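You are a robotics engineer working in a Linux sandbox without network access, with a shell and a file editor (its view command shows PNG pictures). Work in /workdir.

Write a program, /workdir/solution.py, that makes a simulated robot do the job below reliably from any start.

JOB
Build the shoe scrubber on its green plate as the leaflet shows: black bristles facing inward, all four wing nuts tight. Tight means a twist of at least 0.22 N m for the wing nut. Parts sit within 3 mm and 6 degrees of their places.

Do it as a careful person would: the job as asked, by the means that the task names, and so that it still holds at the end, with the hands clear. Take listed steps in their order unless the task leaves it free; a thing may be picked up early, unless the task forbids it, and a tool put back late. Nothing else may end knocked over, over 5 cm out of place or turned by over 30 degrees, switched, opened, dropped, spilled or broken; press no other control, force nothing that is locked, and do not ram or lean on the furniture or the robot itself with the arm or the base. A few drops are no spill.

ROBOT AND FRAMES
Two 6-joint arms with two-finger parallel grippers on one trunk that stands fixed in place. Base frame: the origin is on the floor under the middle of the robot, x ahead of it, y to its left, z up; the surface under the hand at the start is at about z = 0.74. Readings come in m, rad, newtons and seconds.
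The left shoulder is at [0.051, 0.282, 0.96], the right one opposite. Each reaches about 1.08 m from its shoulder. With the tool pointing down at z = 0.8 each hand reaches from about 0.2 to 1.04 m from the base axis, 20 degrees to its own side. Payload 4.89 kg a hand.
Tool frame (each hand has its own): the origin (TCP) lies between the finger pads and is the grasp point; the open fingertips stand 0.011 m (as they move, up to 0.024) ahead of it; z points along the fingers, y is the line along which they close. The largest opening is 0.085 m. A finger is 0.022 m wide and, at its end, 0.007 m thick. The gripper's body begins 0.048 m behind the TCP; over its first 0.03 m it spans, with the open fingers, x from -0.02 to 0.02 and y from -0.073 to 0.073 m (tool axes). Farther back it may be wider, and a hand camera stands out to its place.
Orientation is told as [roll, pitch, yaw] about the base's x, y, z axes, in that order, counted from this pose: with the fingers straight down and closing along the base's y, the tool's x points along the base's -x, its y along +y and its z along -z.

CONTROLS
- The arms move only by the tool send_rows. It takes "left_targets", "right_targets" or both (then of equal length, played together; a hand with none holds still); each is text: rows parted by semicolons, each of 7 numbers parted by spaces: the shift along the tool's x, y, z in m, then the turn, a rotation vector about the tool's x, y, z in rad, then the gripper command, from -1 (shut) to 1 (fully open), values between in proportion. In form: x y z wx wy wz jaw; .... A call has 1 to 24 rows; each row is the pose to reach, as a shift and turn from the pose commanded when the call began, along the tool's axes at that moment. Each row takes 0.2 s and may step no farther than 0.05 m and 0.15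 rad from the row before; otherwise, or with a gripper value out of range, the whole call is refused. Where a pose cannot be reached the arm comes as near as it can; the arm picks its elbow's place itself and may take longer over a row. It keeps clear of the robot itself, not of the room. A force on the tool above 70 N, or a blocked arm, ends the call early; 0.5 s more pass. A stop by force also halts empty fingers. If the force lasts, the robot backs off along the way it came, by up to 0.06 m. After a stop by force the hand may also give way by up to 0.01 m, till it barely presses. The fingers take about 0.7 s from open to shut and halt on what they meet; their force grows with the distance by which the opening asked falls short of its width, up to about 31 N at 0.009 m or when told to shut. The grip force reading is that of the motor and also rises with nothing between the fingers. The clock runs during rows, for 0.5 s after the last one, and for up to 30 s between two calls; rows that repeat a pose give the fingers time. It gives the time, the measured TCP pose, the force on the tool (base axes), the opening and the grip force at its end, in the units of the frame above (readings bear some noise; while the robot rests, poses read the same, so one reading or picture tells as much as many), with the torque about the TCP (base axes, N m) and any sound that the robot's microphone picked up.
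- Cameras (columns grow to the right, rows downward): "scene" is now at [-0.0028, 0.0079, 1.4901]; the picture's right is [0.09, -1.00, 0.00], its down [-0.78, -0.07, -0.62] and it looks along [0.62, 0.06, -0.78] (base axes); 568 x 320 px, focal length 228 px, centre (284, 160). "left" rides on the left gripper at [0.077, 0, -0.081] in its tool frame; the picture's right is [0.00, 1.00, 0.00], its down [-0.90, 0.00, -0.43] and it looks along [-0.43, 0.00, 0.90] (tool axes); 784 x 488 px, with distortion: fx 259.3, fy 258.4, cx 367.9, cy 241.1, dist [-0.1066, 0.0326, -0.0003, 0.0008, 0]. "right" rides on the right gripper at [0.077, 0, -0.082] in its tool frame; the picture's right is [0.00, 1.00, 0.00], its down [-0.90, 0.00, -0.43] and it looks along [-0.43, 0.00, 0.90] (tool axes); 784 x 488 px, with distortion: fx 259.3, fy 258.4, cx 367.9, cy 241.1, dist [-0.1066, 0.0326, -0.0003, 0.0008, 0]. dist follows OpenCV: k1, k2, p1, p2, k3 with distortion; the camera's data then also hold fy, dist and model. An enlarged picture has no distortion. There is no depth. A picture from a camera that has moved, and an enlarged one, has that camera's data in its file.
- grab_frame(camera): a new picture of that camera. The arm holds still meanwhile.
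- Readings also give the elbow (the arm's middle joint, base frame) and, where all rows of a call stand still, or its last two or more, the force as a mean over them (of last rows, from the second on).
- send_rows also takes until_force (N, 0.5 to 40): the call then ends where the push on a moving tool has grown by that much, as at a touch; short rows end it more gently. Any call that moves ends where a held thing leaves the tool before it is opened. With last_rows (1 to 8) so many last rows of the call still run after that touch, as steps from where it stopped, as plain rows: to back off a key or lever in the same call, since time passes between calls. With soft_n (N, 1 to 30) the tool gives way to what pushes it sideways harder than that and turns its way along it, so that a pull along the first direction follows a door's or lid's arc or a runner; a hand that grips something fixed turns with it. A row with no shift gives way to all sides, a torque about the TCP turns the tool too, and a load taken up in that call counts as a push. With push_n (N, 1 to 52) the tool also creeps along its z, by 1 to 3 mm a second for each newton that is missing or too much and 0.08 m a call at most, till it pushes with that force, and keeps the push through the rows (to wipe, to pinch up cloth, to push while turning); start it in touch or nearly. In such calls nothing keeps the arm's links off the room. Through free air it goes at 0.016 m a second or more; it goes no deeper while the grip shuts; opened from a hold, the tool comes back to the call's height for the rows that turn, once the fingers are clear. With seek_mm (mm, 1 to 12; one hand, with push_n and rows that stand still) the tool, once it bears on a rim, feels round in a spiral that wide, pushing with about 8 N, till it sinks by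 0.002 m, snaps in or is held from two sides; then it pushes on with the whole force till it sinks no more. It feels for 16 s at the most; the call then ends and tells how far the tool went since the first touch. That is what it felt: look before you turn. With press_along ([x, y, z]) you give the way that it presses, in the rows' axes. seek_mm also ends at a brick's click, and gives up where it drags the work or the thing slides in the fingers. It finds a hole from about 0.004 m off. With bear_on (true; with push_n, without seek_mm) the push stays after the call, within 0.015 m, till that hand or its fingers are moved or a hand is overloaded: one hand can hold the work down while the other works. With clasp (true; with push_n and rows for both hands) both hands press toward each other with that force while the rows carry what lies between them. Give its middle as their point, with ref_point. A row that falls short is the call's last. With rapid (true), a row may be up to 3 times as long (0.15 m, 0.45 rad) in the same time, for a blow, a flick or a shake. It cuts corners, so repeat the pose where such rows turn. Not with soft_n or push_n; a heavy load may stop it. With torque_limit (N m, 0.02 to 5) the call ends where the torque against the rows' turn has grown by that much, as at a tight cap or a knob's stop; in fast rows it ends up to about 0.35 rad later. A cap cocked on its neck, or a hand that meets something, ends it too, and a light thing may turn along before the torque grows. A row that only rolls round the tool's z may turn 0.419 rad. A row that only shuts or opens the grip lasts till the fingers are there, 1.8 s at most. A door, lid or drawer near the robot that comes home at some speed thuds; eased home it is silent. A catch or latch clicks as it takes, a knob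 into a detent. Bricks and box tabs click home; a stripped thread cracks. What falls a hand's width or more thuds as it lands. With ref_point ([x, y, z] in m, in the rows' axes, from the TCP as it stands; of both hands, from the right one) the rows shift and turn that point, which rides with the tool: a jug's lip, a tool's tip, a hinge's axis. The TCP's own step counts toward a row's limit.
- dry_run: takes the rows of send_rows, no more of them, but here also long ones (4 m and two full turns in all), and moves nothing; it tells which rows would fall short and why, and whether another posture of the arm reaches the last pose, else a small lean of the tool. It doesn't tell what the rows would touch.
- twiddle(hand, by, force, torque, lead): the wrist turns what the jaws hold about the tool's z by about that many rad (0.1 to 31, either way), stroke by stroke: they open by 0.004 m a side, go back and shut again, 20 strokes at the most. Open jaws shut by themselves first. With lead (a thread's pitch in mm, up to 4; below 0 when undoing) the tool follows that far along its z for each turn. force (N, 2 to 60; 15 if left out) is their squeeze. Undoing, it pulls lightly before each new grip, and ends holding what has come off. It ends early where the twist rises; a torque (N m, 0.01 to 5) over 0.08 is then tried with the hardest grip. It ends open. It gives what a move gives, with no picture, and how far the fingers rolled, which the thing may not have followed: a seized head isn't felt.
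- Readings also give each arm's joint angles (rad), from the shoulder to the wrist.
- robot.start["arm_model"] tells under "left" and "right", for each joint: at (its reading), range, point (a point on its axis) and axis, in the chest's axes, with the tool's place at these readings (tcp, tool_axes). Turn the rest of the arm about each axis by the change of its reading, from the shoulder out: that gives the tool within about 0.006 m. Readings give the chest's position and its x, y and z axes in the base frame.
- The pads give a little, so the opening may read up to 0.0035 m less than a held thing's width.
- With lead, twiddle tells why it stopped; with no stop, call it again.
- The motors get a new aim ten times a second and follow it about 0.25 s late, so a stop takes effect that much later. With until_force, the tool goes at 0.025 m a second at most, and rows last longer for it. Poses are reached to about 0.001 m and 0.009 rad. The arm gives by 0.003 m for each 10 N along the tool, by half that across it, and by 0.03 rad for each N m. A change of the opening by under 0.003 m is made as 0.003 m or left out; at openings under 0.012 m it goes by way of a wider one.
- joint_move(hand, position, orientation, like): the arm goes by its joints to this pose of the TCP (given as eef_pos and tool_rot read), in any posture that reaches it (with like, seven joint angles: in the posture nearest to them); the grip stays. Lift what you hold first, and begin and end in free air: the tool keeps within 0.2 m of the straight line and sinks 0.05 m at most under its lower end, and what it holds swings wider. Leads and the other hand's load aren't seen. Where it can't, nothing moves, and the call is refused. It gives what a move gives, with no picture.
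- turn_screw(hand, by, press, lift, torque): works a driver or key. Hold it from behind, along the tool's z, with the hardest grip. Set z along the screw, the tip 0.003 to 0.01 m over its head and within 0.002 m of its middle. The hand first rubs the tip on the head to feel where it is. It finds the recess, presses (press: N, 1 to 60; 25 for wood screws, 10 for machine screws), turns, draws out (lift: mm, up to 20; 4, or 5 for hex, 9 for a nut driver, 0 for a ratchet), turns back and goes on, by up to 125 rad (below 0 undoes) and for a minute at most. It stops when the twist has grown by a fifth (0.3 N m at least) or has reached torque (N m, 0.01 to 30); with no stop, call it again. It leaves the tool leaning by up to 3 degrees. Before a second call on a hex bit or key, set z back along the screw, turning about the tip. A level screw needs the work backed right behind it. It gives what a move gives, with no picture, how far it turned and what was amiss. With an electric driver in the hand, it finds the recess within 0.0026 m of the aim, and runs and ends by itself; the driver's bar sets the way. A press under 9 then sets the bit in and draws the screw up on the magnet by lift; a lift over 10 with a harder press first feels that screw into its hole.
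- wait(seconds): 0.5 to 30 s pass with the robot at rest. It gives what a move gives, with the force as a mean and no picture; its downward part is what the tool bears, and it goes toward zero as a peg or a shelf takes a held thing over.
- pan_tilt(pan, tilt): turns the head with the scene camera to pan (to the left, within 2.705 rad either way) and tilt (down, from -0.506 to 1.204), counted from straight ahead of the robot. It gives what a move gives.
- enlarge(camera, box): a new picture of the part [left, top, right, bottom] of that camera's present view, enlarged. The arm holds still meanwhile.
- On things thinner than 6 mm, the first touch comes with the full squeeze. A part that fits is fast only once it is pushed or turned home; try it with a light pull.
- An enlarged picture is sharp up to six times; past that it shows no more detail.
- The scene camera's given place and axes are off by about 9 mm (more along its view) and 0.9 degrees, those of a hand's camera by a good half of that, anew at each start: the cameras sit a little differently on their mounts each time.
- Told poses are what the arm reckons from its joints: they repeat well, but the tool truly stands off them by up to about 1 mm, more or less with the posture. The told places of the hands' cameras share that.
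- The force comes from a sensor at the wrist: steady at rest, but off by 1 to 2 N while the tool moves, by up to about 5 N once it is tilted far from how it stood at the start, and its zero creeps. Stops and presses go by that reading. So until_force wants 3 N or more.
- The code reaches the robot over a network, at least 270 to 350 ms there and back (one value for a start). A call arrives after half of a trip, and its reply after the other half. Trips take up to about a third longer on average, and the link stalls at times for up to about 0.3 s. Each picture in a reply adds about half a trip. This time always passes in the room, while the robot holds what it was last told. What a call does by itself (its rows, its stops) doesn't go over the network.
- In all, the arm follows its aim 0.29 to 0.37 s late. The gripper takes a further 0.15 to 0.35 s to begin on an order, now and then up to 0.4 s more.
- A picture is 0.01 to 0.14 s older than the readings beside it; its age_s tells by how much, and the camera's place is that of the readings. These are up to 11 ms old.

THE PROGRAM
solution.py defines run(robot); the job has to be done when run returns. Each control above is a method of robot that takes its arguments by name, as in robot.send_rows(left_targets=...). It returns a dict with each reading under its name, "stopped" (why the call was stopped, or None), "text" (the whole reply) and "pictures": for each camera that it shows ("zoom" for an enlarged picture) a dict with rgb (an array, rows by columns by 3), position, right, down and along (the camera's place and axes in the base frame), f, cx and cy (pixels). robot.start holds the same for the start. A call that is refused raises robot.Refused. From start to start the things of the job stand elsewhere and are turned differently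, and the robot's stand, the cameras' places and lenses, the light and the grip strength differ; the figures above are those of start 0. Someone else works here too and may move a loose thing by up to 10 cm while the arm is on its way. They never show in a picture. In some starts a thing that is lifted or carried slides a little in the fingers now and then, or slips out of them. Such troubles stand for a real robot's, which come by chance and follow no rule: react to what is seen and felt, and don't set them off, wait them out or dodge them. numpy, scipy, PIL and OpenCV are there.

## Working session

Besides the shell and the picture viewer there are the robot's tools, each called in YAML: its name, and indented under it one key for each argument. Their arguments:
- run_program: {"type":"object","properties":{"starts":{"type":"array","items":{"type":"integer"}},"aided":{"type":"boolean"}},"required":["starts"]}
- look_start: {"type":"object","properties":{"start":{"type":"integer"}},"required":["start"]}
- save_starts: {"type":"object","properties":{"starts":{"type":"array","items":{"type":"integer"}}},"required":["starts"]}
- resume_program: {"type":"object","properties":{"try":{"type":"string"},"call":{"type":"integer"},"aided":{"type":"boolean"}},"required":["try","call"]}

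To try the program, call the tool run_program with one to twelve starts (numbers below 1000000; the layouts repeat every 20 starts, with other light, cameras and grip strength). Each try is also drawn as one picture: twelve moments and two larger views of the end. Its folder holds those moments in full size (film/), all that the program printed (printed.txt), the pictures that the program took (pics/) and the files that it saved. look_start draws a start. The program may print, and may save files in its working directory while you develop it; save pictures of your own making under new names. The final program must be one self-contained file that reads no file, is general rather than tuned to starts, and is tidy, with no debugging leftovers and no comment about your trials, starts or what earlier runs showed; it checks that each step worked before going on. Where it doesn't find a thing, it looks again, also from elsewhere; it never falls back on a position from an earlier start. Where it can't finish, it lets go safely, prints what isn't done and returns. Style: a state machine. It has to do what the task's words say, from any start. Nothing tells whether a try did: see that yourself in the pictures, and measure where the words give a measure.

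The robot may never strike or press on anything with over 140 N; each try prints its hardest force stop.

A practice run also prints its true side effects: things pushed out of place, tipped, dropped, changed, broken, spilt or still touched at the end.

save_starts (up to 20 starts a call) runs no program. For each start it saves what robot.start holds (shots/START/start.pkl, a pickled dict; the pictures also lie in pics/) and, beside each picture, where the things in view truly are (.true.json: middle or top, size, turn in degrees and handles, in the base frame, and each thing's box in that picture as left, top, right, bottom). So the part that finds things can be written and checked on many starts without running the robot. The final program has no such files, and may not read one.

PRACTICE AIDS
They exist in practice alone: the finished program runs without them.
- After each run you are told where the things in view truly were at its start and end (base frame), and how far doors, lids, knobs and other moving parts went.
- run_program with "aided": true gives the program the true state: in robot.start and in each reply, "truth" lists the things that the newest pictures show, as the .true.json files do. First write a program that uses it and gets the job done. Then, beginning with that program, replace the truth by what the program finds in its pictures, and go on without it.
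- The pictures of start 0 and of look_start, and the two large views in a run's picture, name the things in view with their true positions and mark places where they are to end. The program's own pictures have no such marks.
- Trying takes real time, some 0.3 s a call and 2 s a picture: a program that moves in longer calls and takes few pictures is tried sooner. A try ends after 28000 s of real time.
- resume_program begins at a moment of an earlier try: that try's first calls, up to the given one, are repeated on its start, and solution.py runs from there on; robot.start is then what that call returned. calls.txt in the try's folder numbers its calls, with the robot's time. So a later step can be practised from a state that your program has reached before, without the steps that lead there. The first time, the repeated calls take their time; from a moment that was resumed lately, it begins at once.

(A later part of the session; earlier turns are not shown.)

View /workdir/pics/a.png

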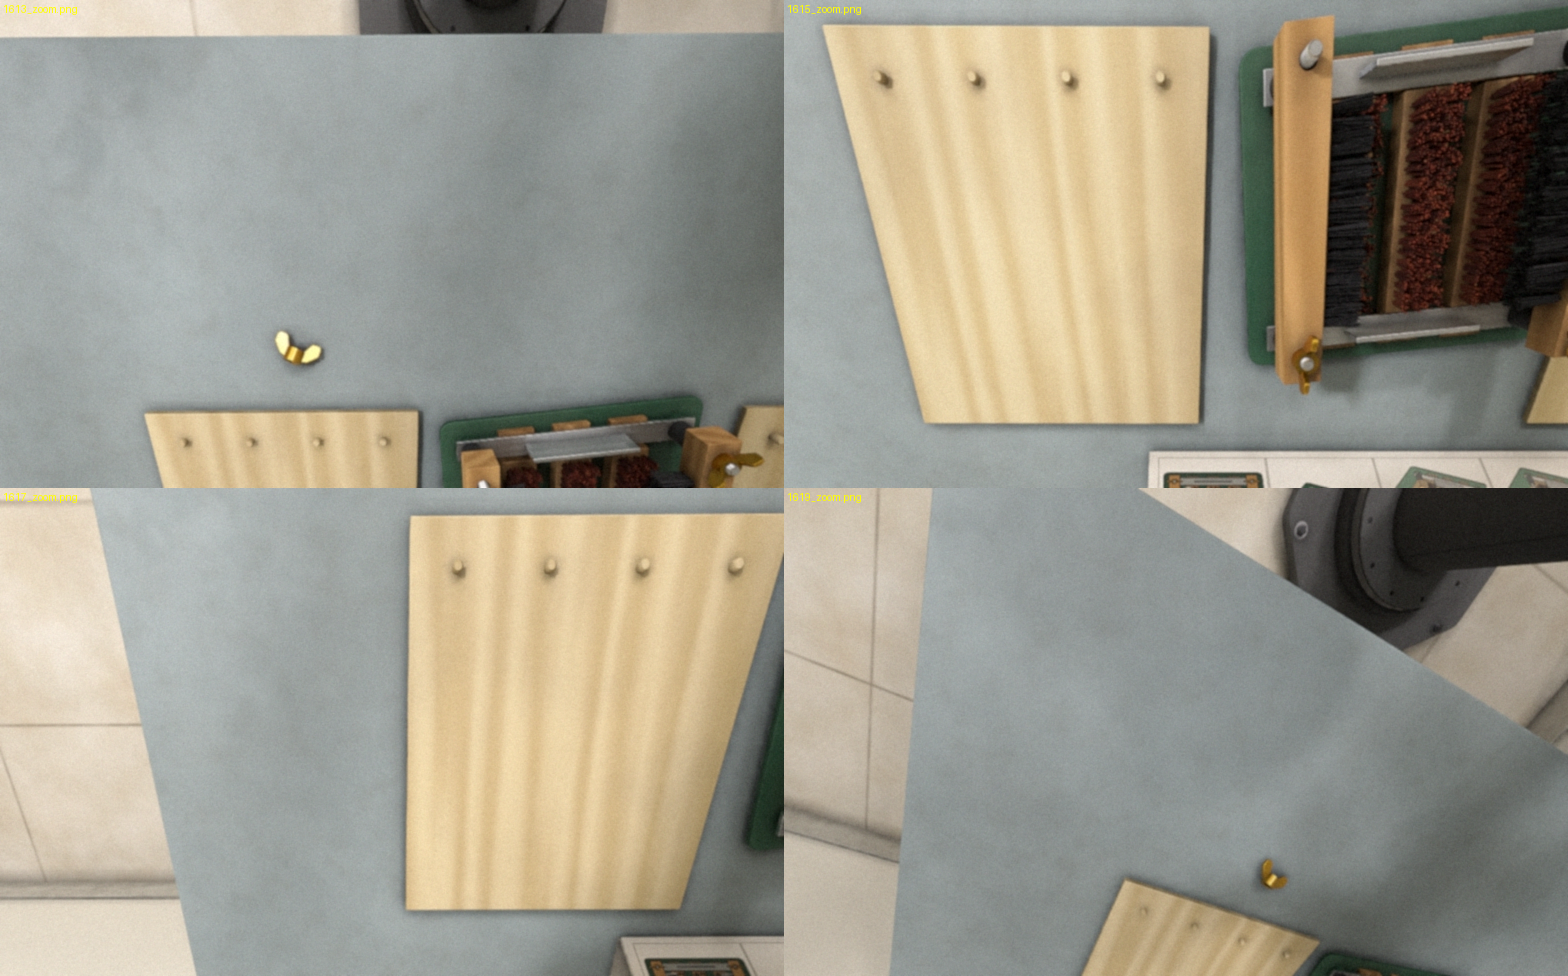

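```bash
cd /workdir; cat dev/p1_shapes.py | sed -n 60,330p
```

```text
    six = twist(inverse(a) @ b)
    return np.linalg.norm(six[:3]), np.linalg.norm(six[3:])


def about(point, vector):
    """A turn about an axis through the point."""
    return shift(point) @ turn(vector) @ shift(-np.asarray(point))


def unit(v):
    return v / np.maximum(np.linalg.norm(v, axis=-1, keepdims=True), 1e-12)


def grid(*axes):
    return np.stack(np.meshgrid(*axes, indexing='ij'), -1).reshape(-1, len(axes))


DOWN = frame(np.diag([-1.0, 1.0, -1.0]))


# ---------------------------------------------------------------- shapes

class Prism:
    """A convex outline (mm, anticlockwise) drawn out from z0 to z1."""

    def __init__(self, outline, z0, z1, colour=None, pose=np.eye(4), smooth=False, sharpness=1.0):
        self.outline = np.array(outline, float) * MM
        self.z0, self.z1, self.pose = z0 * MM, z1 * MM, pose
        self.colour, self.smooth, self.sharpness = colour, smooth, sharpness
        count = len(self.outline)
        low, high = (np.c_[self.outline, np.full(count, z)] for z in (self.z0, self.z1))
        self.low, self.high = apply(pose, low), apply(pose, high)
        sides = np.cross(unit(np.roll(low, -1, 0) - low), Z)
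        self.normals = np.vstack([sides, -Z, Z]) @ pose[:3, :3].T
        self.offsets = np.sum(self.normals * np.vstack([self.low, self.low[0], self.high[0]]), 1)

    def edges(self, step):
        """Rows of point, tangent, both faces' normals, smooth flag and weight."""
        rows, count = [], len(self.outline)
        for i in range(count):
            j = (i + 1) % count
            for a, b, face, smooth in ((self.low[i], self.low[j], count, False),
                                       (self.high[i], self.high[j], count + 1, False),
                                       (self.low[j], self.high[j], j, self.smooth)):
                n = max(1, round(np.linalg.norm(b - a) / step))
                for k in range(n):
                    rows.append(np.r_[a + (b - a) * (k + 0.5) / n, unit(b - a), self.normals[i],
                                      self.normals[face], smooth, self.sharpness])
        return np.array(rows)

    def faces(self, step):
        """Rows of point and normal, spread over the surface."""
        rows, count = [], len(self.outline)

        def spread(a, b):
            n = max(1, round(np.max(np.abs(b - a)) / step))
            return a + np.multiply.outer((np.arange(n) + 0.5) / n, b - a)
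        for i in range(count):
            for p in spread(self.outline[i], self.outline[(i + 1) % count]):
                rows += [np.r_[apply(self.pose, np.r_[p, z]), self.normals[i]]
                         for z in spread(self.z0, self.z1)]
        for p in grid(*map(spread, self.outline.min(0), self.outline.max(0))):
            for z, face in ((self.z0, count), (self.z1, count + 1)):
                point = apply(self.pose, np.r_[p, z])
                if np.all(self.normals @ point - self.offsets < 1e-6):
                    rows.append(np.r_[point, self.normals[face]])
        return np.array(rows)

    def span(self, origins, ways, shrink=0.0):
        """Where the lines origin + t * way enter and leave the prism."""
        rate = ways @ self.normals.T
        rate = np.where(np.abs(rate) < 1e-9, 1e-9, rate)
        t = (self.offsets - shrink - origins @ self.normals.T) / rate
        return np.where(rate < 0, t, -np.inf).max(1), np.where(rate > 0, t, np.inf).min(1)


def box(x0, x1, y0, y1, z0, z1, colour=None, **more):
    return Prism([(x0, y0), (x1, y0), (x1, y1), (x0, y1)], z0, z1, colour, **more)


def rod(x, y, radius, z0, z1, colour=None, sides=24, **more):
    angles = np.arange(sides) * 2 * PI / sides
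    radius = radius * 2 / (1 + np.cos(PI / sides))
    outline = np.c_[x + radius * np.cos(angles), y + radius * np.sin(angles)]
    return Prism(outline, z0, z1, colour, smooth=True, **more)


def ring(x, y, z, radius, facing=1, weight=1.0, count=20):
    """Edge rows of a circle (mm) that lies in a face, such as a hole's rim."""
    angles = (np.arange(count) + 0.5) * 2 * PI / count
    out = np.c_[np.cos(angles), np.sin(angles), np.zeros(count)]
    tail = np.tile(np.r_[facing * Z, facing * Z, 0, weight], (count, 1))
    return np.c_[(np.array([x, y, z]) + radius * out) * MM, np.cross(Z, out), tail]


class Shape:
    """A rigid thing made of prisms, with sample points on its edges and faces."""

    def __init__(self, prisms, rings=(), step=4 * MM):
        self.prisms = prisms
        self.corners = np.vstack([np.vstack([p.low, p.high]) for p in prisms])
        self.middle = (self.corners.min(0) + self.corners.max(0)) / 2
        self.radius = np.linalg.norm(self.corners - self.middle, axis=1).max()
        edges = np.vstack([p.edges(step) for p in prisms])
        a, b, c = (self.contains(edges[:, :3] + 0.1 * MM * (i * edges[:, 6:9] + j * edges[:, 9:12]))
                   for i, j in ((1, 1), (1, -1), (-1, 1)))
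        self.edges = np.vstack([edges[(a == (b | c)) & ~(b & c) | (edges[:, 12] > 0)], *rings])
        faces = [p.faces(1.5 * step) for p in prisms]
        self.faces = np.vstack(faces)
        self.colours = np.concatenate([[p.colour] * len(f) for p, f in zip(prisms, faces)])

    def contains(self, points, margin=0.0):
        return np.any([np.all(points @ p.normals.T - p.offsets < margin, 1) for p in self.prisms], 0)

    def hides(self, points, eye):
        """Which points this shape hides from the eye (all in the shape's frame)."""
        hidden = np.zeros(len(points), bool)
        ways = unit(eye - points)
        near = np.linalg.norm(np.cross(self.middle - points, ways), axis=1) < self.radius
        if near.any():
            points, ways = points[near], ways[near]
            reach = np.linalg.norm(eye - points, axis=1)
            for prism in self.prisms:
                enter, leave = prism.span(points, ways, 0.15 * MM)
                hidden[near] |= (enter < leave) & (leave > 0) & (enter < reach)
        return hidden


UPRIGHT = turn(X * PI / 2)      # makes a prism's outline stand in the x-z plane
ACROSS = frame(np.array([Y, Z, X]).T)      # the same for the y-z plane
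STUDS = [(x, y) for x in (-93, 93) for y in (-83, 83)]
PINS = [(x, y) for x in (0, -50, 50) for y in (-83, 83)]
PLATE_TOP, PIN_TOP, COLLAR_TOP, STUD_TOP = 10, 17, 18, 98
WING = [(6.3, 3.0), (11.5, 4.5), (19.2, 12.3), (19.2, 18.5), (17, 21.4), (11.5, 20.7), (6.3, 11.5)]


def plate_outline():
    arc = np.linspace(0, PI / 2, 5)
    return [(sx * 110 + 10 * np.cos(a + k * PI / 2), sy * 98 + 10 * np.sin(a + k * PI / 2))
            for k, (sx, sy) in enumerate(((1, 1), (-1, 1), (-1, -1), (1, -1))) for a in arc]


SHAPES = {
    'plate': Shape(
        [Prism(plate_outline(), 0, PLATE_TOP, 'green', smooth=True, sharpness=0.3)]
        + [rod(x, y, 11, PLATE_TOP, COLLAR_TOP, 'green', 16, sharpness=0.3) for x, y in STUDS]
        + [rod(x, y, 4, COLLAR_TOP, STUD_TOP - 2.5, 'steel', 16, sharpness=0.6) for x, y in STUDS]
        + [rod(x, y, 4, PLATE_TOP, PIN_TOP - 2, 'steel', 12, sharpness=0.1) for x, y in PINS],
        [ring(x, y, STUD_TOP, 3) for x, y in STUDS] + [ring(x, y, PIN_TOP, 2.8) for x, y in PINS],
        step=8 * MM),
    'tray': Shape(
        [box(-140, 140, -125, 125, 0, 9, 'board')]
        + [rod(-110, y, 3.5, 9, 21, 'board', 8, sharpness=0.1) for y in (-93, -31, 31, 93)], step=8 * MM),
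    'red brush': Shape(
        [box(-71, 71, -16, 16, 0, 20, 'wood', sharpness=0.6), box(-96, -71, -16, 16, 0, 7, 'wood'),
         box(71, 96, -16, 16, 0, 7, 'wood'), box(-66, 66, -13, 13, 20, 40, 'red', sharpness=0.05)],
        [ring(x, 0, z, 4.5, facing) for x in (-83, 83) for z, facing in ((7, 1), (0, -1))]),
    'scraper bar': Shape(
        [box(-106, 106, -10, 10, 0, 4, 'steel'), box(-45, 45, -2, 2, 4, 34, 'steel')],
        [ring(x, 0, z, 4.6, facing) for x in (-93, 93) for z, facing in ((4, 1), (0, -1))]),
    'sleeve': Shape(
        [rod(0, 0, 9.4, 0, 30, 'black', 32)],
        [ring(0, 0, z, 4.6, facing, 0.7) for z, facing in ((30, 1), (0, -1))], step=2 * MM),
    'side brush': Shape(
        [box(-100, 100, -13, 13, 0, 30, 'wood'), box(-65, 65, 13, 40, 4, 26, 'black', sharpness=0.05)],
        [ring(x, 0, z, 4.6, facing) for x in (-83, 83) for z, facing in ((30, 1), (0, -1))]),
    'wing nut': Shape(
        [rod(0, 0, 7.7, 0, 11.5, 'brass', 32)]
        + [Prism(WING, -1.7, 1.7, 'brass', turn(Z * a) @ UPRIGHT) for a in (0, PI)],
        [ring(0, 0, z, 4.6, facing, 0.5) for z, facing in ((11.5, 1), (0, -1))], step=1.5 * MM),
}


def fingertip(width):
    """How far the fingertips stand ahead of the TCP at this opening."""
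    return np.sqrt(0.0575 ** 2 - (width / 2 - 0.0055) ** 2) - 0.033


@lru_cache(maxsize=None)
def gripper(opening):
    """Prisms of the fingers and of the rest of the hand at this opening (whole mm)."""
    half, tip = opening / 2, fingertip(opening * MM) / MM
    pad = [(-11, tip - 37.5), (11, tip - 37.5), (11, tip - 3), (8, tip), (-8, tip), (-11, tip - 3)]
    elbow = (66 + half / 10, -60 - 0.7 * half)
    link = [(half, tip - 39), (min(half, 10), -75), (elbow[0], elbow[1] - 8), elbow,
            (half + 33, tip - 43), (half + 14, tip - 37)]
    link = cv2.convexHull(np.float32(link))[:, 0]
    fingers, hand = [], []
    for side in (np.eye(4), turn(Z * PI)):
        fingers.append(Prism(pad, -half - 7, -half, pose=side @ UPRIGHT))
        fingers.append(box(-7, 7, half + 7, half + 14, tip - 38, tip - 6, pose=side))
        hand.append(Prism(link, -17, 17, pose=side @ ACROSS))
    camera = [(65, -93), (75, -115), (100, -103), (90, -81)]
    hand += [box(-20, 20, -36, 36, -100, -47), rod(0, 0, 39, -200, -99, sides=12),
             box(-54, -30, -15, 15, -119, -81), Prism(camera, -14, 14, pose=UPRIGHT)]
    return fingers, hand


@lru_cache(maxsize=None)
def gripper_outline(opening):
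    """The part of the hand that stands in its own camera's picture."""
    fingers, hand = gripper(opening)
    return Shape(fingers + hand[:3], step=0.1)
```

```bash
cd /workdir; cat dev/p4_plan.py dev/p4b_bench.py; sed -n 1,17p dev/p5_job.py
```

```text
# ---------------------------------------------------------------- room to move

def run_of(flags, axis, inside):
    """The ends of the stretch round a point of the axis in which the flags are mostly set."""
    gaps = axis[np.convolve(~flags, np.ones(3), 'same') > 2]
    return max(gaps[gaps < inside], default=axis[0]) + 0.006, min(gaps[gaps > inside], default=axis[-1]) - 0.006


class Room:
    """The table's edges, the walls on its left and behind it, and the leaflet that leans back under a shelf."""

    def __init__(self, shots, plate):
        x, y = plate[:2, 3]
        table, paper, green = np.nan_to_num(top_view(shots, ('table', 'paper', 'green'), TABLE))
        near, aside = np.abs(MAP_X - x + 0.05) < 0.28, np.abs(MAP_Y - y)
        self.right, self.left = run_of((table[near].mean(0) > 0.12) | (aside < 0.45), MAP_Y, y)
        self.front = run_of((table + green)[:, aside < 0.15].mean(1) > 0.3, MAP_X, x - 0.2)[0]
        self.back = run_of(table[:, (aside > 0.33) & (aside < 0.53)].mean(1) > 0.15, MAP_X, x)[1]
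        self.foot = run_of(paper[:, aside < 0.12].mean(1) < 0.3, MAP_X, x)[1]
        self.leaflet = run_of(table[np.abs(MAP_X - self.foot - 0.025) < 0.015].mean(0) < 0.5, MAP_Y, y)
        if self.left - self.right < 1.0 or self.back - self.front < 0.5 or self.foot > self.back:
            raise Trouble('the table and the leaflet are not made out')

    def holds(self, place):
        """Whether a part can lie here."""
        x, y = place[:2]
        return (self.front + 0.01 < x < self.back - 0.03 and self.right + 0.01 < y < self.left - 0.02
                and (x < self.foot or not self.leaflet[0] < y < self.leaflet[1]))

    def clears(self, points, radius):
        """Whether balls round the points (along the last but one axis) all keep off walls, shelf and leaflet."""
        x, y, z = np.moveaxis(points, -1, 0)
        beside = (y + radius < self.leaflet[0]) | (y - radius > self.leaflet[1]) | (z - radius > TABLE + 0.28)
        return np.all((y + radius < self.left - 0.005) & (x + radius < self.back)
                      & ((z + radius < TABLE + 0.6) | (x + radius < self.foot))
                      & (beside | (x + 1.2 * radius < self.foot + 0.6 * (z - TABLE))), -1)


class Terrain:
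    """The heights of the things on the table, on a millimetre grid, grown sideways by several margins."""
    ORIGIN, SIZE = np.array([0.1, -0.75]), np.array([1150, 1550])
    PRICES = np.array([np.inf, 6, 3, 1.5, 0.5, 0])      # for no room, and for 0, 2, 4, 8 and 16 mm

    def __init__(self, things):
        top = np.full(self.SIZE, TABLE, np.float32)
        for thing in things:
            low, high = (self.cells(ends) for ends in (thing.corners.min(0), thing.corners.max(0) + MM))
            places = grid(*map(np.arange, low, high), [0]) * MM + np.r_[self.ORIGIN + MM / 2, 0]
            patch = top[low[0]:high[0], low[1]:high[1]]
            patch[:] = np.maximum(patch, top_of([thing], places).reshape(patch.shape))
        self.levels = [top]
        for steps in (1, 1, 2, 4):
            self.levels.append(cv2.dilate(self.levels[-1], cv2.getStructuringElement(cv2.MORPH_ELLIPSE, (5, 5)),
                                          iterations=steps))

    def cells(self, points):
        return np.clip(((points[..., :2] - self.ORIGIN) / MM).astype(int), 0, self.SIZE - 1)

    def headroom(self, points):
        """For each margin, the least height of the points (along the last but one axis) over the things."""
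        cells = self.cells(points) @ (self.SIZE[1], 1)
        return np.array([np.min(points[..., 2] - level.ravel()[cells], -1) for level in self.levels])

    def free_radius(self, places, room):
        """How far the places are from things and from the table's edges."""
        away = cv2.distanceTransform(np.uint8(self.levels[0] < TABLE + MM), cv2.DIST_L2, 3) * MM
        cells, x, y = self.cells(places), places[..., 0], places[..., 1]
        return np.min([away[cells[..., 0], cells[..., 1]], x - room.front, room.foot - x,
                       room.left - 0.15 - y, y - room.right], 0)


@lru_cache(maxsize=None)
def hand_points(opening, width):
    """Points on the fingers, both as they open and as they grip (whole mm), and on the rest of the hand."""
    fingers = [prism.edges(3 * MM)[:, :3] for size in {opening, width} for prism in gripper(size)[0]]
    body = [rows[:, :3] for prism in gripper(opening)[1] for rows in (prism.edges(0.014), prism.faces(0.014))]
    return np.vstack(fingers), np.vstack(body)


def carried(poses, points):
    """The points as each of a stack of poses carries them."""
    return np.float32(points) @ np.float32(poses[:, :3, :3]).transpose(0, 2, 1) + np.float32(poses[:, None, :3, 3])


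# ---------------------------------------------------------------- grips and seats

class Grip:
    """A tool pose in a part's frame: the pads meet the part at a point that lies depth behind their tips."""

    def __init__(self, flip, point, width, price=0.0, pitch=0.0, side=np.eye(4), depth=6, aside=0):
        self.width, self.price = width * MM, price + abs(aside) / 20
        self.point = np.array([aside * MM, 0, fingertip(self.width) - depth * MM])
        self.pose = shift(np.array(point) * MM) @ side @ DOWN @ turn(pitch * Y) @ flip @ shift(-self.point)


HALF_TURNS = [np.eye(4), turn(PI * Z)]
ALL_TURNS = [turn(a * Z) for a in np.arange(24) * PI / 12]
PITCHES = [(flip, a) for flip in HALF_TURNS for a in (0, 0.3, -0.3, 0.55, -0.55)]
ROUND = [(flip, a) for flip in HALF_TURNS for a in np.radians(np.arange(-175, 180, 10))]
GRIPS = {
    'red brush': [Grip(f, (x, 0, 13 + 10 * abs(a)), 32, abs(x) / 15 + 6 * abs(a), a)
                  for x in (0, 25, -25) for f, a in PITCHES],
    'scraper bar': [Grip(f, (x, 0, 20), 4, abs(x) / 50 + 6 * abs(a), a) for x in (0, 25, -25) for f, a in PITCHES],
    'side brush': [Grip(f, (x, 13.4, 14), 52.8, abs(x) / 15 + 6 * abs(a), a) for x in (0, 25, -25) for f, a in PITCHES],
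    'sleeve': [Grip(f, (0, 0, 20), 19, 6 * abs(a), a) for f, a in PITCHES[:5]],
    'wing nut': [Grip(np.eye(4), (0, 0, 9), 15.4)],
}
# Grips that only serve to turn a part upright or to get it out of a tight spot.
SPARE_GRIPS = {
    'red brush': [Grip(f, (x, 0, 20), 40, 3 * abs(a), a, turn(PI / 2 * X)) for x in (52, -52) for f, a in PITCHES],
    'scraper bar': [Grip(f, (x, -3, 2), 4, 3 * abs(a), a, turn(PI / 2 * X)) for x in (63, -63) for f, a in PITCHES],
    'side brush': [Grip(f, (x, y, 15), 30, 3 * abs(a), a, turn(b * X))
                   for x in (55, -55) for f, a in PITCHES for y, b in ((0, PI / 2), (6, -PI / 2))],
    'sleeve': [Grip(f, (0, 0, 18), 19, 0, a, aside=d) for f, a in ROUND[9:27] for d in (0, 5, -5)]
    + [Grip(f, (0, y, 15), 30, 1 + y / 5, 0, turn(-PI / 2 * X)) for f in HALF_TURNS for y in (0, 7)],
    'wing nut': [Grip(f, (0, 0, 15), 38.6, 5 - depth, a, turn(PI / 2 * Z), depth, d)
                 for f, a in ROUND[:36] for depth, d in ((5, 0), (5, 5.5), (5, -5.5), (3, 0), (3, 5), (3, -5))]
    + [Grip(f, (0, 0, 15), 37.9, price, a, turn((PI / 2 + roll) * Z), depth, d * sign)
       for f, a in ROUND[:36] if abs(np.cos(a)) > 0.5 for roll in NUT_ROLLS for sign in (1, -1)
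       for price, depth, d in ((1, 5.8, 4.8), (3, 5.3, 5.3), (1, 6.4, 1), (3, 5.7, 1))],
}
ALIKE = {       # the turns that leave a part looking the same
    'red brush': HALF_TURNS, 'scraper bar': HALF_TURNS, 'wing nut': HALF_TURNS,
    'side brush': [np.eye(4), about((0, 0, 0.015), PI * Y)],
    'sleeve': [a @ b for a in ALL_TURNS for b in (np.eye(4), about((0, 0, 0.015), PI * Y))],
}


class Seat:
    """A part's place on the plate, and the height of the pins or studs that it goes over."""

    def __init__(self, kind, x, y, z, yaw=0.0, entry=STUD_TOP):
        self.kind, self.pose = kind, shift(np.array([x, y, z]) * MM) @ turn(yaw * Z)
        self.drop = (entry - z) * MM
        self.thing = None

    def poses(self, plate):
        turns = ALL_TURNS if self.kind in SMALL else ALIKE[self.kind]
        return [plate @ self.pose @ same for same in turns]

    def takes(self, thing, plate, proud=0.0025):
        """Whether the thing sits here as the leaflet shows, or no more than so much higher."""
        local = [inverse(plate @ self.pose) @ thing.pose @ same for same in ALIKE[self.kind]]
        return thing.kind == self.kind and any(
            np.hypot(*pose[:2, 3]) < 0.003 and -0.003 < pose[2, 3] < proud and pose[2, 2] > np.cos(0.1)
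            and (self.kind in SMALL or pose[0, 0] > np.cos(0.05)) for pose in local)


def leaflet_steps():
    return [[Seat('red brush', 0, 0, PLATE_TOP, PI / 2, PIN_TOP)],
            [Seat('red brush', x, 0, PLATE_TOP, PI / 2, PIN_TOP) for x in (-50, 50)],
            [Seat('scraper bar', 0, y, COLLAR_TOP) for y in (-83, 83)],
            [Seat('sleeve', x, y, 22) for x, y in STUDS],
            [Seat('side brush', x, 0, 52, np.sign(x) * PI / 2) for x in (-93, 93)],
            [Seat('wing nut', x, y, 82) for x, y in STUDS]]


# ---------------------------------------------------------------- getting about

HAND_BALLS = np.array([(0, 0, -0.01, 0.04), (0, 0, -0.08, 0.07), (0.08, 0, -0.1, 0.03), (0, 0, -0.19, 0.05)])
LEAST_OPENING = 0.013
SHOVE = 0.064
MISHAP_PRICE = 8
MISHAP_SPREAD = np.c_[np.full((3, 3), 0.42), (0.05, 0.05, np.inf)]      # how far like poses may differ
OVER_ALL = TABLE + (STUD_TOP + 25) * MM      # hand and load pass over everything from this height up


def upward(tool):
    """The way up that lies in the plane of the pads, for a tool pose or a stack of them."""
    return unit(Z - tool[..., 2:3, 1] * tool[..., :3, 1])


def at_height(pose, least):
    return shift(max(0, least - pose[2, 3]) * Z) @ pose


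def load_of(arm):
    """Points on what the hand holds, in the tool's frame."""
    return apply(arm.in_hand, arm.held.shape.corners) if arm.held else np.zeros((0, 3))


def overhead(arm, pose):
    """The pose, raised if need be till hand and load are over all things."""
    size = round(arm.width / MM)
    lowest = apply(pose, np.vstack([*hand_points(size, size), load_of(arm)]))[:, 2].min()
    return shift(max(0, OVER_ALL - lowest) * Z) @ pose


class Bench:
    """What is known of the things on the table, and how the arms get about over them."""

    def __init__(self, arms, room, plate):
        self.arms, self.room, self.plate = arms, room, plate
        self.things, self.shunned, self.mishaps = [plate], [], []
        self.mapped = self.errand = None, None

    def other(self, arm):
        return self.arms[arm is self.arms[0]]

    def terrain(self, but=None):
        things = [thing for thing in self.things if thing is not but]
        key = [thing.pose.tobytes() for thing in things]
        if key != self.mapped[0]:
            self.mapped = key, Terrain(things)
        return self.mapped[1]

    def ease(self, arm, poses):
        """The joints' room to their limits; none where hand or arm would meet the room, the studs or the robot."""
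        _, ease, links = arm.solve(poses)
        balls = np.concatenate([carried(poses, HAND_BALLS[:, :3]), links], 1)
        radii = np.r_[HAND_BALLS[:, 3], LINK_RADII]
        other = self.other(arm)
        parked = np.vstack([other.solve(other.park[None])[2][0], apply(other.park, HAND_BALLS[:, :3]),
                            other.base, other.base + other.offset * Y])
        over_plate = np.linalg.norm(links[..., :2] - self.plate.pose[:2, 3], axis=2) < 0.22
        off_trunk = np.minimum(np.linalg.norm(balls - arm.base, axis=2) - 0.18, balls[..., 0] - 0.14) > radii
        free = (self.room.clears(balls, radii) & np.all(off_trunk[:, :len(HAND_BALLS) + 1], 1)
                & np.all(links[..., 2] - LINK_RADII > TABLE + np.where(over_plate, 0.11, 0.065), 1)
                & (np.linalg.norm(balls[:, :, None] - parked, axis=3).min((1, 2)) > 0.21))
        return np.where(free, ease, -1)

    def hand_price(self, poses, width, slack, but):
        """The price of how near the fingers and the rest of the hand come to the things."""
        opening = np.clip(width + slack, LEAST_OPENING, FULL_OPENING)
        fingers, body = (self.terrain(but).headroom(carried(poses, points))
                         for points in hand_points(round(opening / MM), round(width / MM)))
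        return (Terrain.PRICES[np.sum(fingers > 0.7 * MM, 0)] + 3 * np.exp(-np.abs(fingers[0]) / 0.002)
                + Terrain.PRICES[[0, 0, 0, 1, 3, 5]][np.sum(body > 0.005, 0)] + 3 * np.exp(-np.abs(body[0]) / 0.008))

    def rate(self, arm, poses, width=FULL_OPENING, but=None, slack=SLACKS[-1]):
        """A price for each tool pose: low where arm and hand have room and have had no mishap, infinite if barred."""
        prices = np.full(len(poses), np.inf)
        kept = np.flatnonzero(poses[:, 2, 2] < -np.cos(1.0))
        if len(kept):
            raised = poses[kept]
            raised[:, :3, 3] += 0.05 * upward(raised)
            raised[:, 2, 3] = np.maximum(raised[:, 2, 3], TABLE + 0.17)
            ease = np.minimum(self.ease(arm, poses[kept]), self.ease(arm, raised))
            kept, ease = kept[ease > 0.04], ease[ease > 0.04]
        if len(kept):
            poses = poses[kept]
            prices[kept] = (0.3 / ease + 0.2 * np.abs(arm.solve(poses)[0][:, 5]) + 3 * (1 + poses[:, 2, 2])
                            + 5 * np.abs(poses[:, 2, 1]) + 6 * np.maximum(0, -arm.side * poses[:, 1, 3])
                            + self.hand_price(poses, width, slack, but))
            for pose in (pose for unlucky, pose in self.mishaps if unlucky is arm):
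                prices[kept] += MISHAP_PRICE * np.exp(-np.sum(((poses - pose)[:, :3] / MISHAP_SPREAD) ** 2, (1, 2)))
        return prices

    def opening_for(self, pose, width, but=None):
        """The widest opening round a part for which the neighbours leave room."""
        prices = np.array([self.hand_price(pose[None], width, slack, but)[0] for slack in SLACKS])
        best = np.argmin(np.minimum(prices, 99) + 0.035 / SLACKS)
        return np.clip(width + SLACKS[best if np.isfinite(prices[best]) else -1], LEAST_OPENING, FULL_OPENING)

    def shoves(self, arm, thing):
        """The ways to push a thing with the fingertips, as low as they can go: a price, the first and last pose."""
        terrain, points = self.terrain(thing), apply(thing.pose, thing.shape.edges[:, :3])
        for spin, flip in product(ALL_TURNS, HALF_TURNS):
            steps = np.outer(np.linspace(0, SHOVE, 17), spin[:3, 0])
            end, room = thing.middle + steps[-1], terrain.headroom(points + steps[:, None])[0]
            if room.min() < min(room[0], 0) - 0.002 or not self.room.holds(end):
                continue
            gain = (20 * np.mean(terrain.headroom(points[:, None] + steps[-1])[-1] > -0.002)
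                    + 400 * min(terrain.free_radius(end, self.room), 0.05))
            for tip in np.arange(max(points[:, 2].min(), TABLE) + 0.0015, points[:, 2].max() - 0.003, 0.002):
                behind = np.min((points[points[:, 2] > tip - 0.002] - thing.middle) @ spin[:3, 0]) - 0.015
                first = shift(*thing.middle[:2], tip + fingertip(LEAST_OPENING)) @ spin @ shift(behind * X)
                tools = np.array([shift(step) @ first @ flip @ DOWN for step in steps])
                price = self.rate(arm, tools, LEAST_OPENING, thing, 0).max()
                if np.isfinite(price):
                    yield price + 500 * (tip - TABLE) - gain, tools[0], tools[-1]
                    break

    def crossing(self, arm, stops):
        """Poses over all things from above the first stop to above the last; None if the arm can't take them."""
        def through(poses):
            return np.array([poses[0]] + [pose for a, b in zip(poses, poses[1:]) if sum(gap(a, b)) > 1e-4
                                          for pose in arm.between(a, b)])
        floor = max(overhead(arm, frame(pose[:3, :3]))[2, 3] for pose in through(stops))
        poses = through([at_height(stop, floor) for stop in stops])
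        if np.all(self.ease(arm, poses[1:]) > 0) and self.room.clears(carried(poses[1:], load_of(arm)), 0.005).all():
            return list(poses)
        return None

    def travel(self, arm, goal, alone=True):
        """Goes up, across and, by feel, down to the goal; the other arm makes way first."""
        if alone:
            self.park(self.other(arm))
        self.errand = arm, goal
        start, middle = arm.aim, (self.plate.pose[0, 3] - 0.2, 0.15 * arm.side, TABLE + 0.2)
        for stops in ([], [frame(goal[:3, :3], start[:3, 3])], [frame(start[:3, :3], goal[:3, 3])],
                      [frame(start[:3, :3], middle), frame(goal[:3, :3], middle)]):
            poses = self.crossing(arm, [start, *stops, goal])
            if poses:
                break
        else:
            raise Trouble('there is no free way for the %s arm' % arm.name)
        low = overhead(arm, goal)
        arm.follow(arm.between(start, poses[0]) + poses[1:] + arm.between(poses[-1], low))
        if low[2, 3] > goal[2, 3] + MM and arm.feel(goal, force=6):
            raise Trouble('the %s hand met something on its way down' % arm.name)

    def park(self, arm):
        if gap(arm.pose, arm.park)[0] > 0.02:
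            self.travel(arm, arm.park, alone=False)

    def view_from(self, arm, target, distance, rotation, lean):
        """Brings the hand's camera to look at a target, as nearly as asked as the arm can; tells if it could."""
        changes = grid([0, -0.15, -0.3, -0.5, 0.15], [0, 0.15, -0.15, 0.3, -0.3], [0, 0.4, -0.4], [0, 0.05])
        poses = np.array([
            arm.viewpoint(target, distance + back, turn((roll, pitch, 0)) @ turn(yaw * Z) @ rotation, lean)
            for pitch, roll, yaw, back in changes])
        prices = self.rate(arm, poses) + np.abs(changes) @ (12, 14, 6, 40)
        if np.isinf(prices.min()):
            return False
        self.travel(arm, poses[prices.argmin()])
        if not arm.held and arm.opening < FULL_OPENING:
            arm.set_jaws(FULL_OPENING)
        return True

    def free_places(self, count):
        """Bare places in front of the plate, the roomiest and most central first."""
        wanted = self.plate.pose[:3, 3] * (1, 0.7, 1) - 0.23 * X
        places = wanted + grid(np.arange(-0.12, 0.1, 0.02), np.arange(-0.3, 0.31, 0.02), [0])
        merit = (np.minimum(self.terrain().free_radius(places, self.room), 0.125)
                 - 0.15 * np.linalg.norm(places - wanted, axis=1))
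        chosen = list(self.shunned)
        for _ in range(count):
            taken = sum(np.linalg.norm((places - place)[:, :2], axis=1) < 0.05 for place in chosen)
            chosen.append(places[np.argmax(merit - taken)])
        return chosen[-count:]

    def bare_under(self, shape, poses):
        """For which poses of a part there is bare table under it and round it."""
        points = carried(poses, shape.edges[::3, :3])
        points[..., 2] = TABLE + MM
        return (self.terrain().headroom(points)[-1] > 0) & (points[..., 0].min(1) > self.room.front + 0.02)


# ---------------------------------------------------------------- the job

CALIBRATION_VIEWS = [(0, -0.15, 0), (0, -0.15, 1.4), (-0.4, -0.1, 0), (0, -0.55, 0), (0, -0.15, -1.4), (0.25, -0.25, 0)]
SURVEY_VIEWS = [(-0.38, 0.12), (-0.11, 0.12), (-0.11, 0.36), (-0.38, 0.36)]
SURVEY_NUDGES = [(0, 0), (-0.05, 0.05), (0.06, -0.04), (0.02, 0.1)]
SEARCH_ORDER = ('side brush', 'red brush', 'wing nut', 'sleeve', 'scraper bar')
SEAT_NUDGES = np.array([(0, 0, 0), (0, 0, 0), (1.3, 0, 0), (-1.3, 0, 0), (0, 1.3, 0), (0, -1.3, 0)]) * MM
# How far above its seat a part may seem to stop and still be down; a nut stops where its thread begins.
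PROUD = {'red brush': 0.0035, 'scraper bar': 0.006, 'sleeve': 0.006, 'side brush': 0.006, 'wing nut': 0.0105}
TIGHT = 0.42        # N m at the wrist: the twist asked for, the thread's drag and a margin
LEAST_BEND = 0.4        # of the elbow, for work at a nut
MOST_DRAW = 0.04        # how far the plate may be drawn toward the robot
MOST_TROUBLES, MOST_PICKS, MOST_STROKES = 30, 70, 24
```

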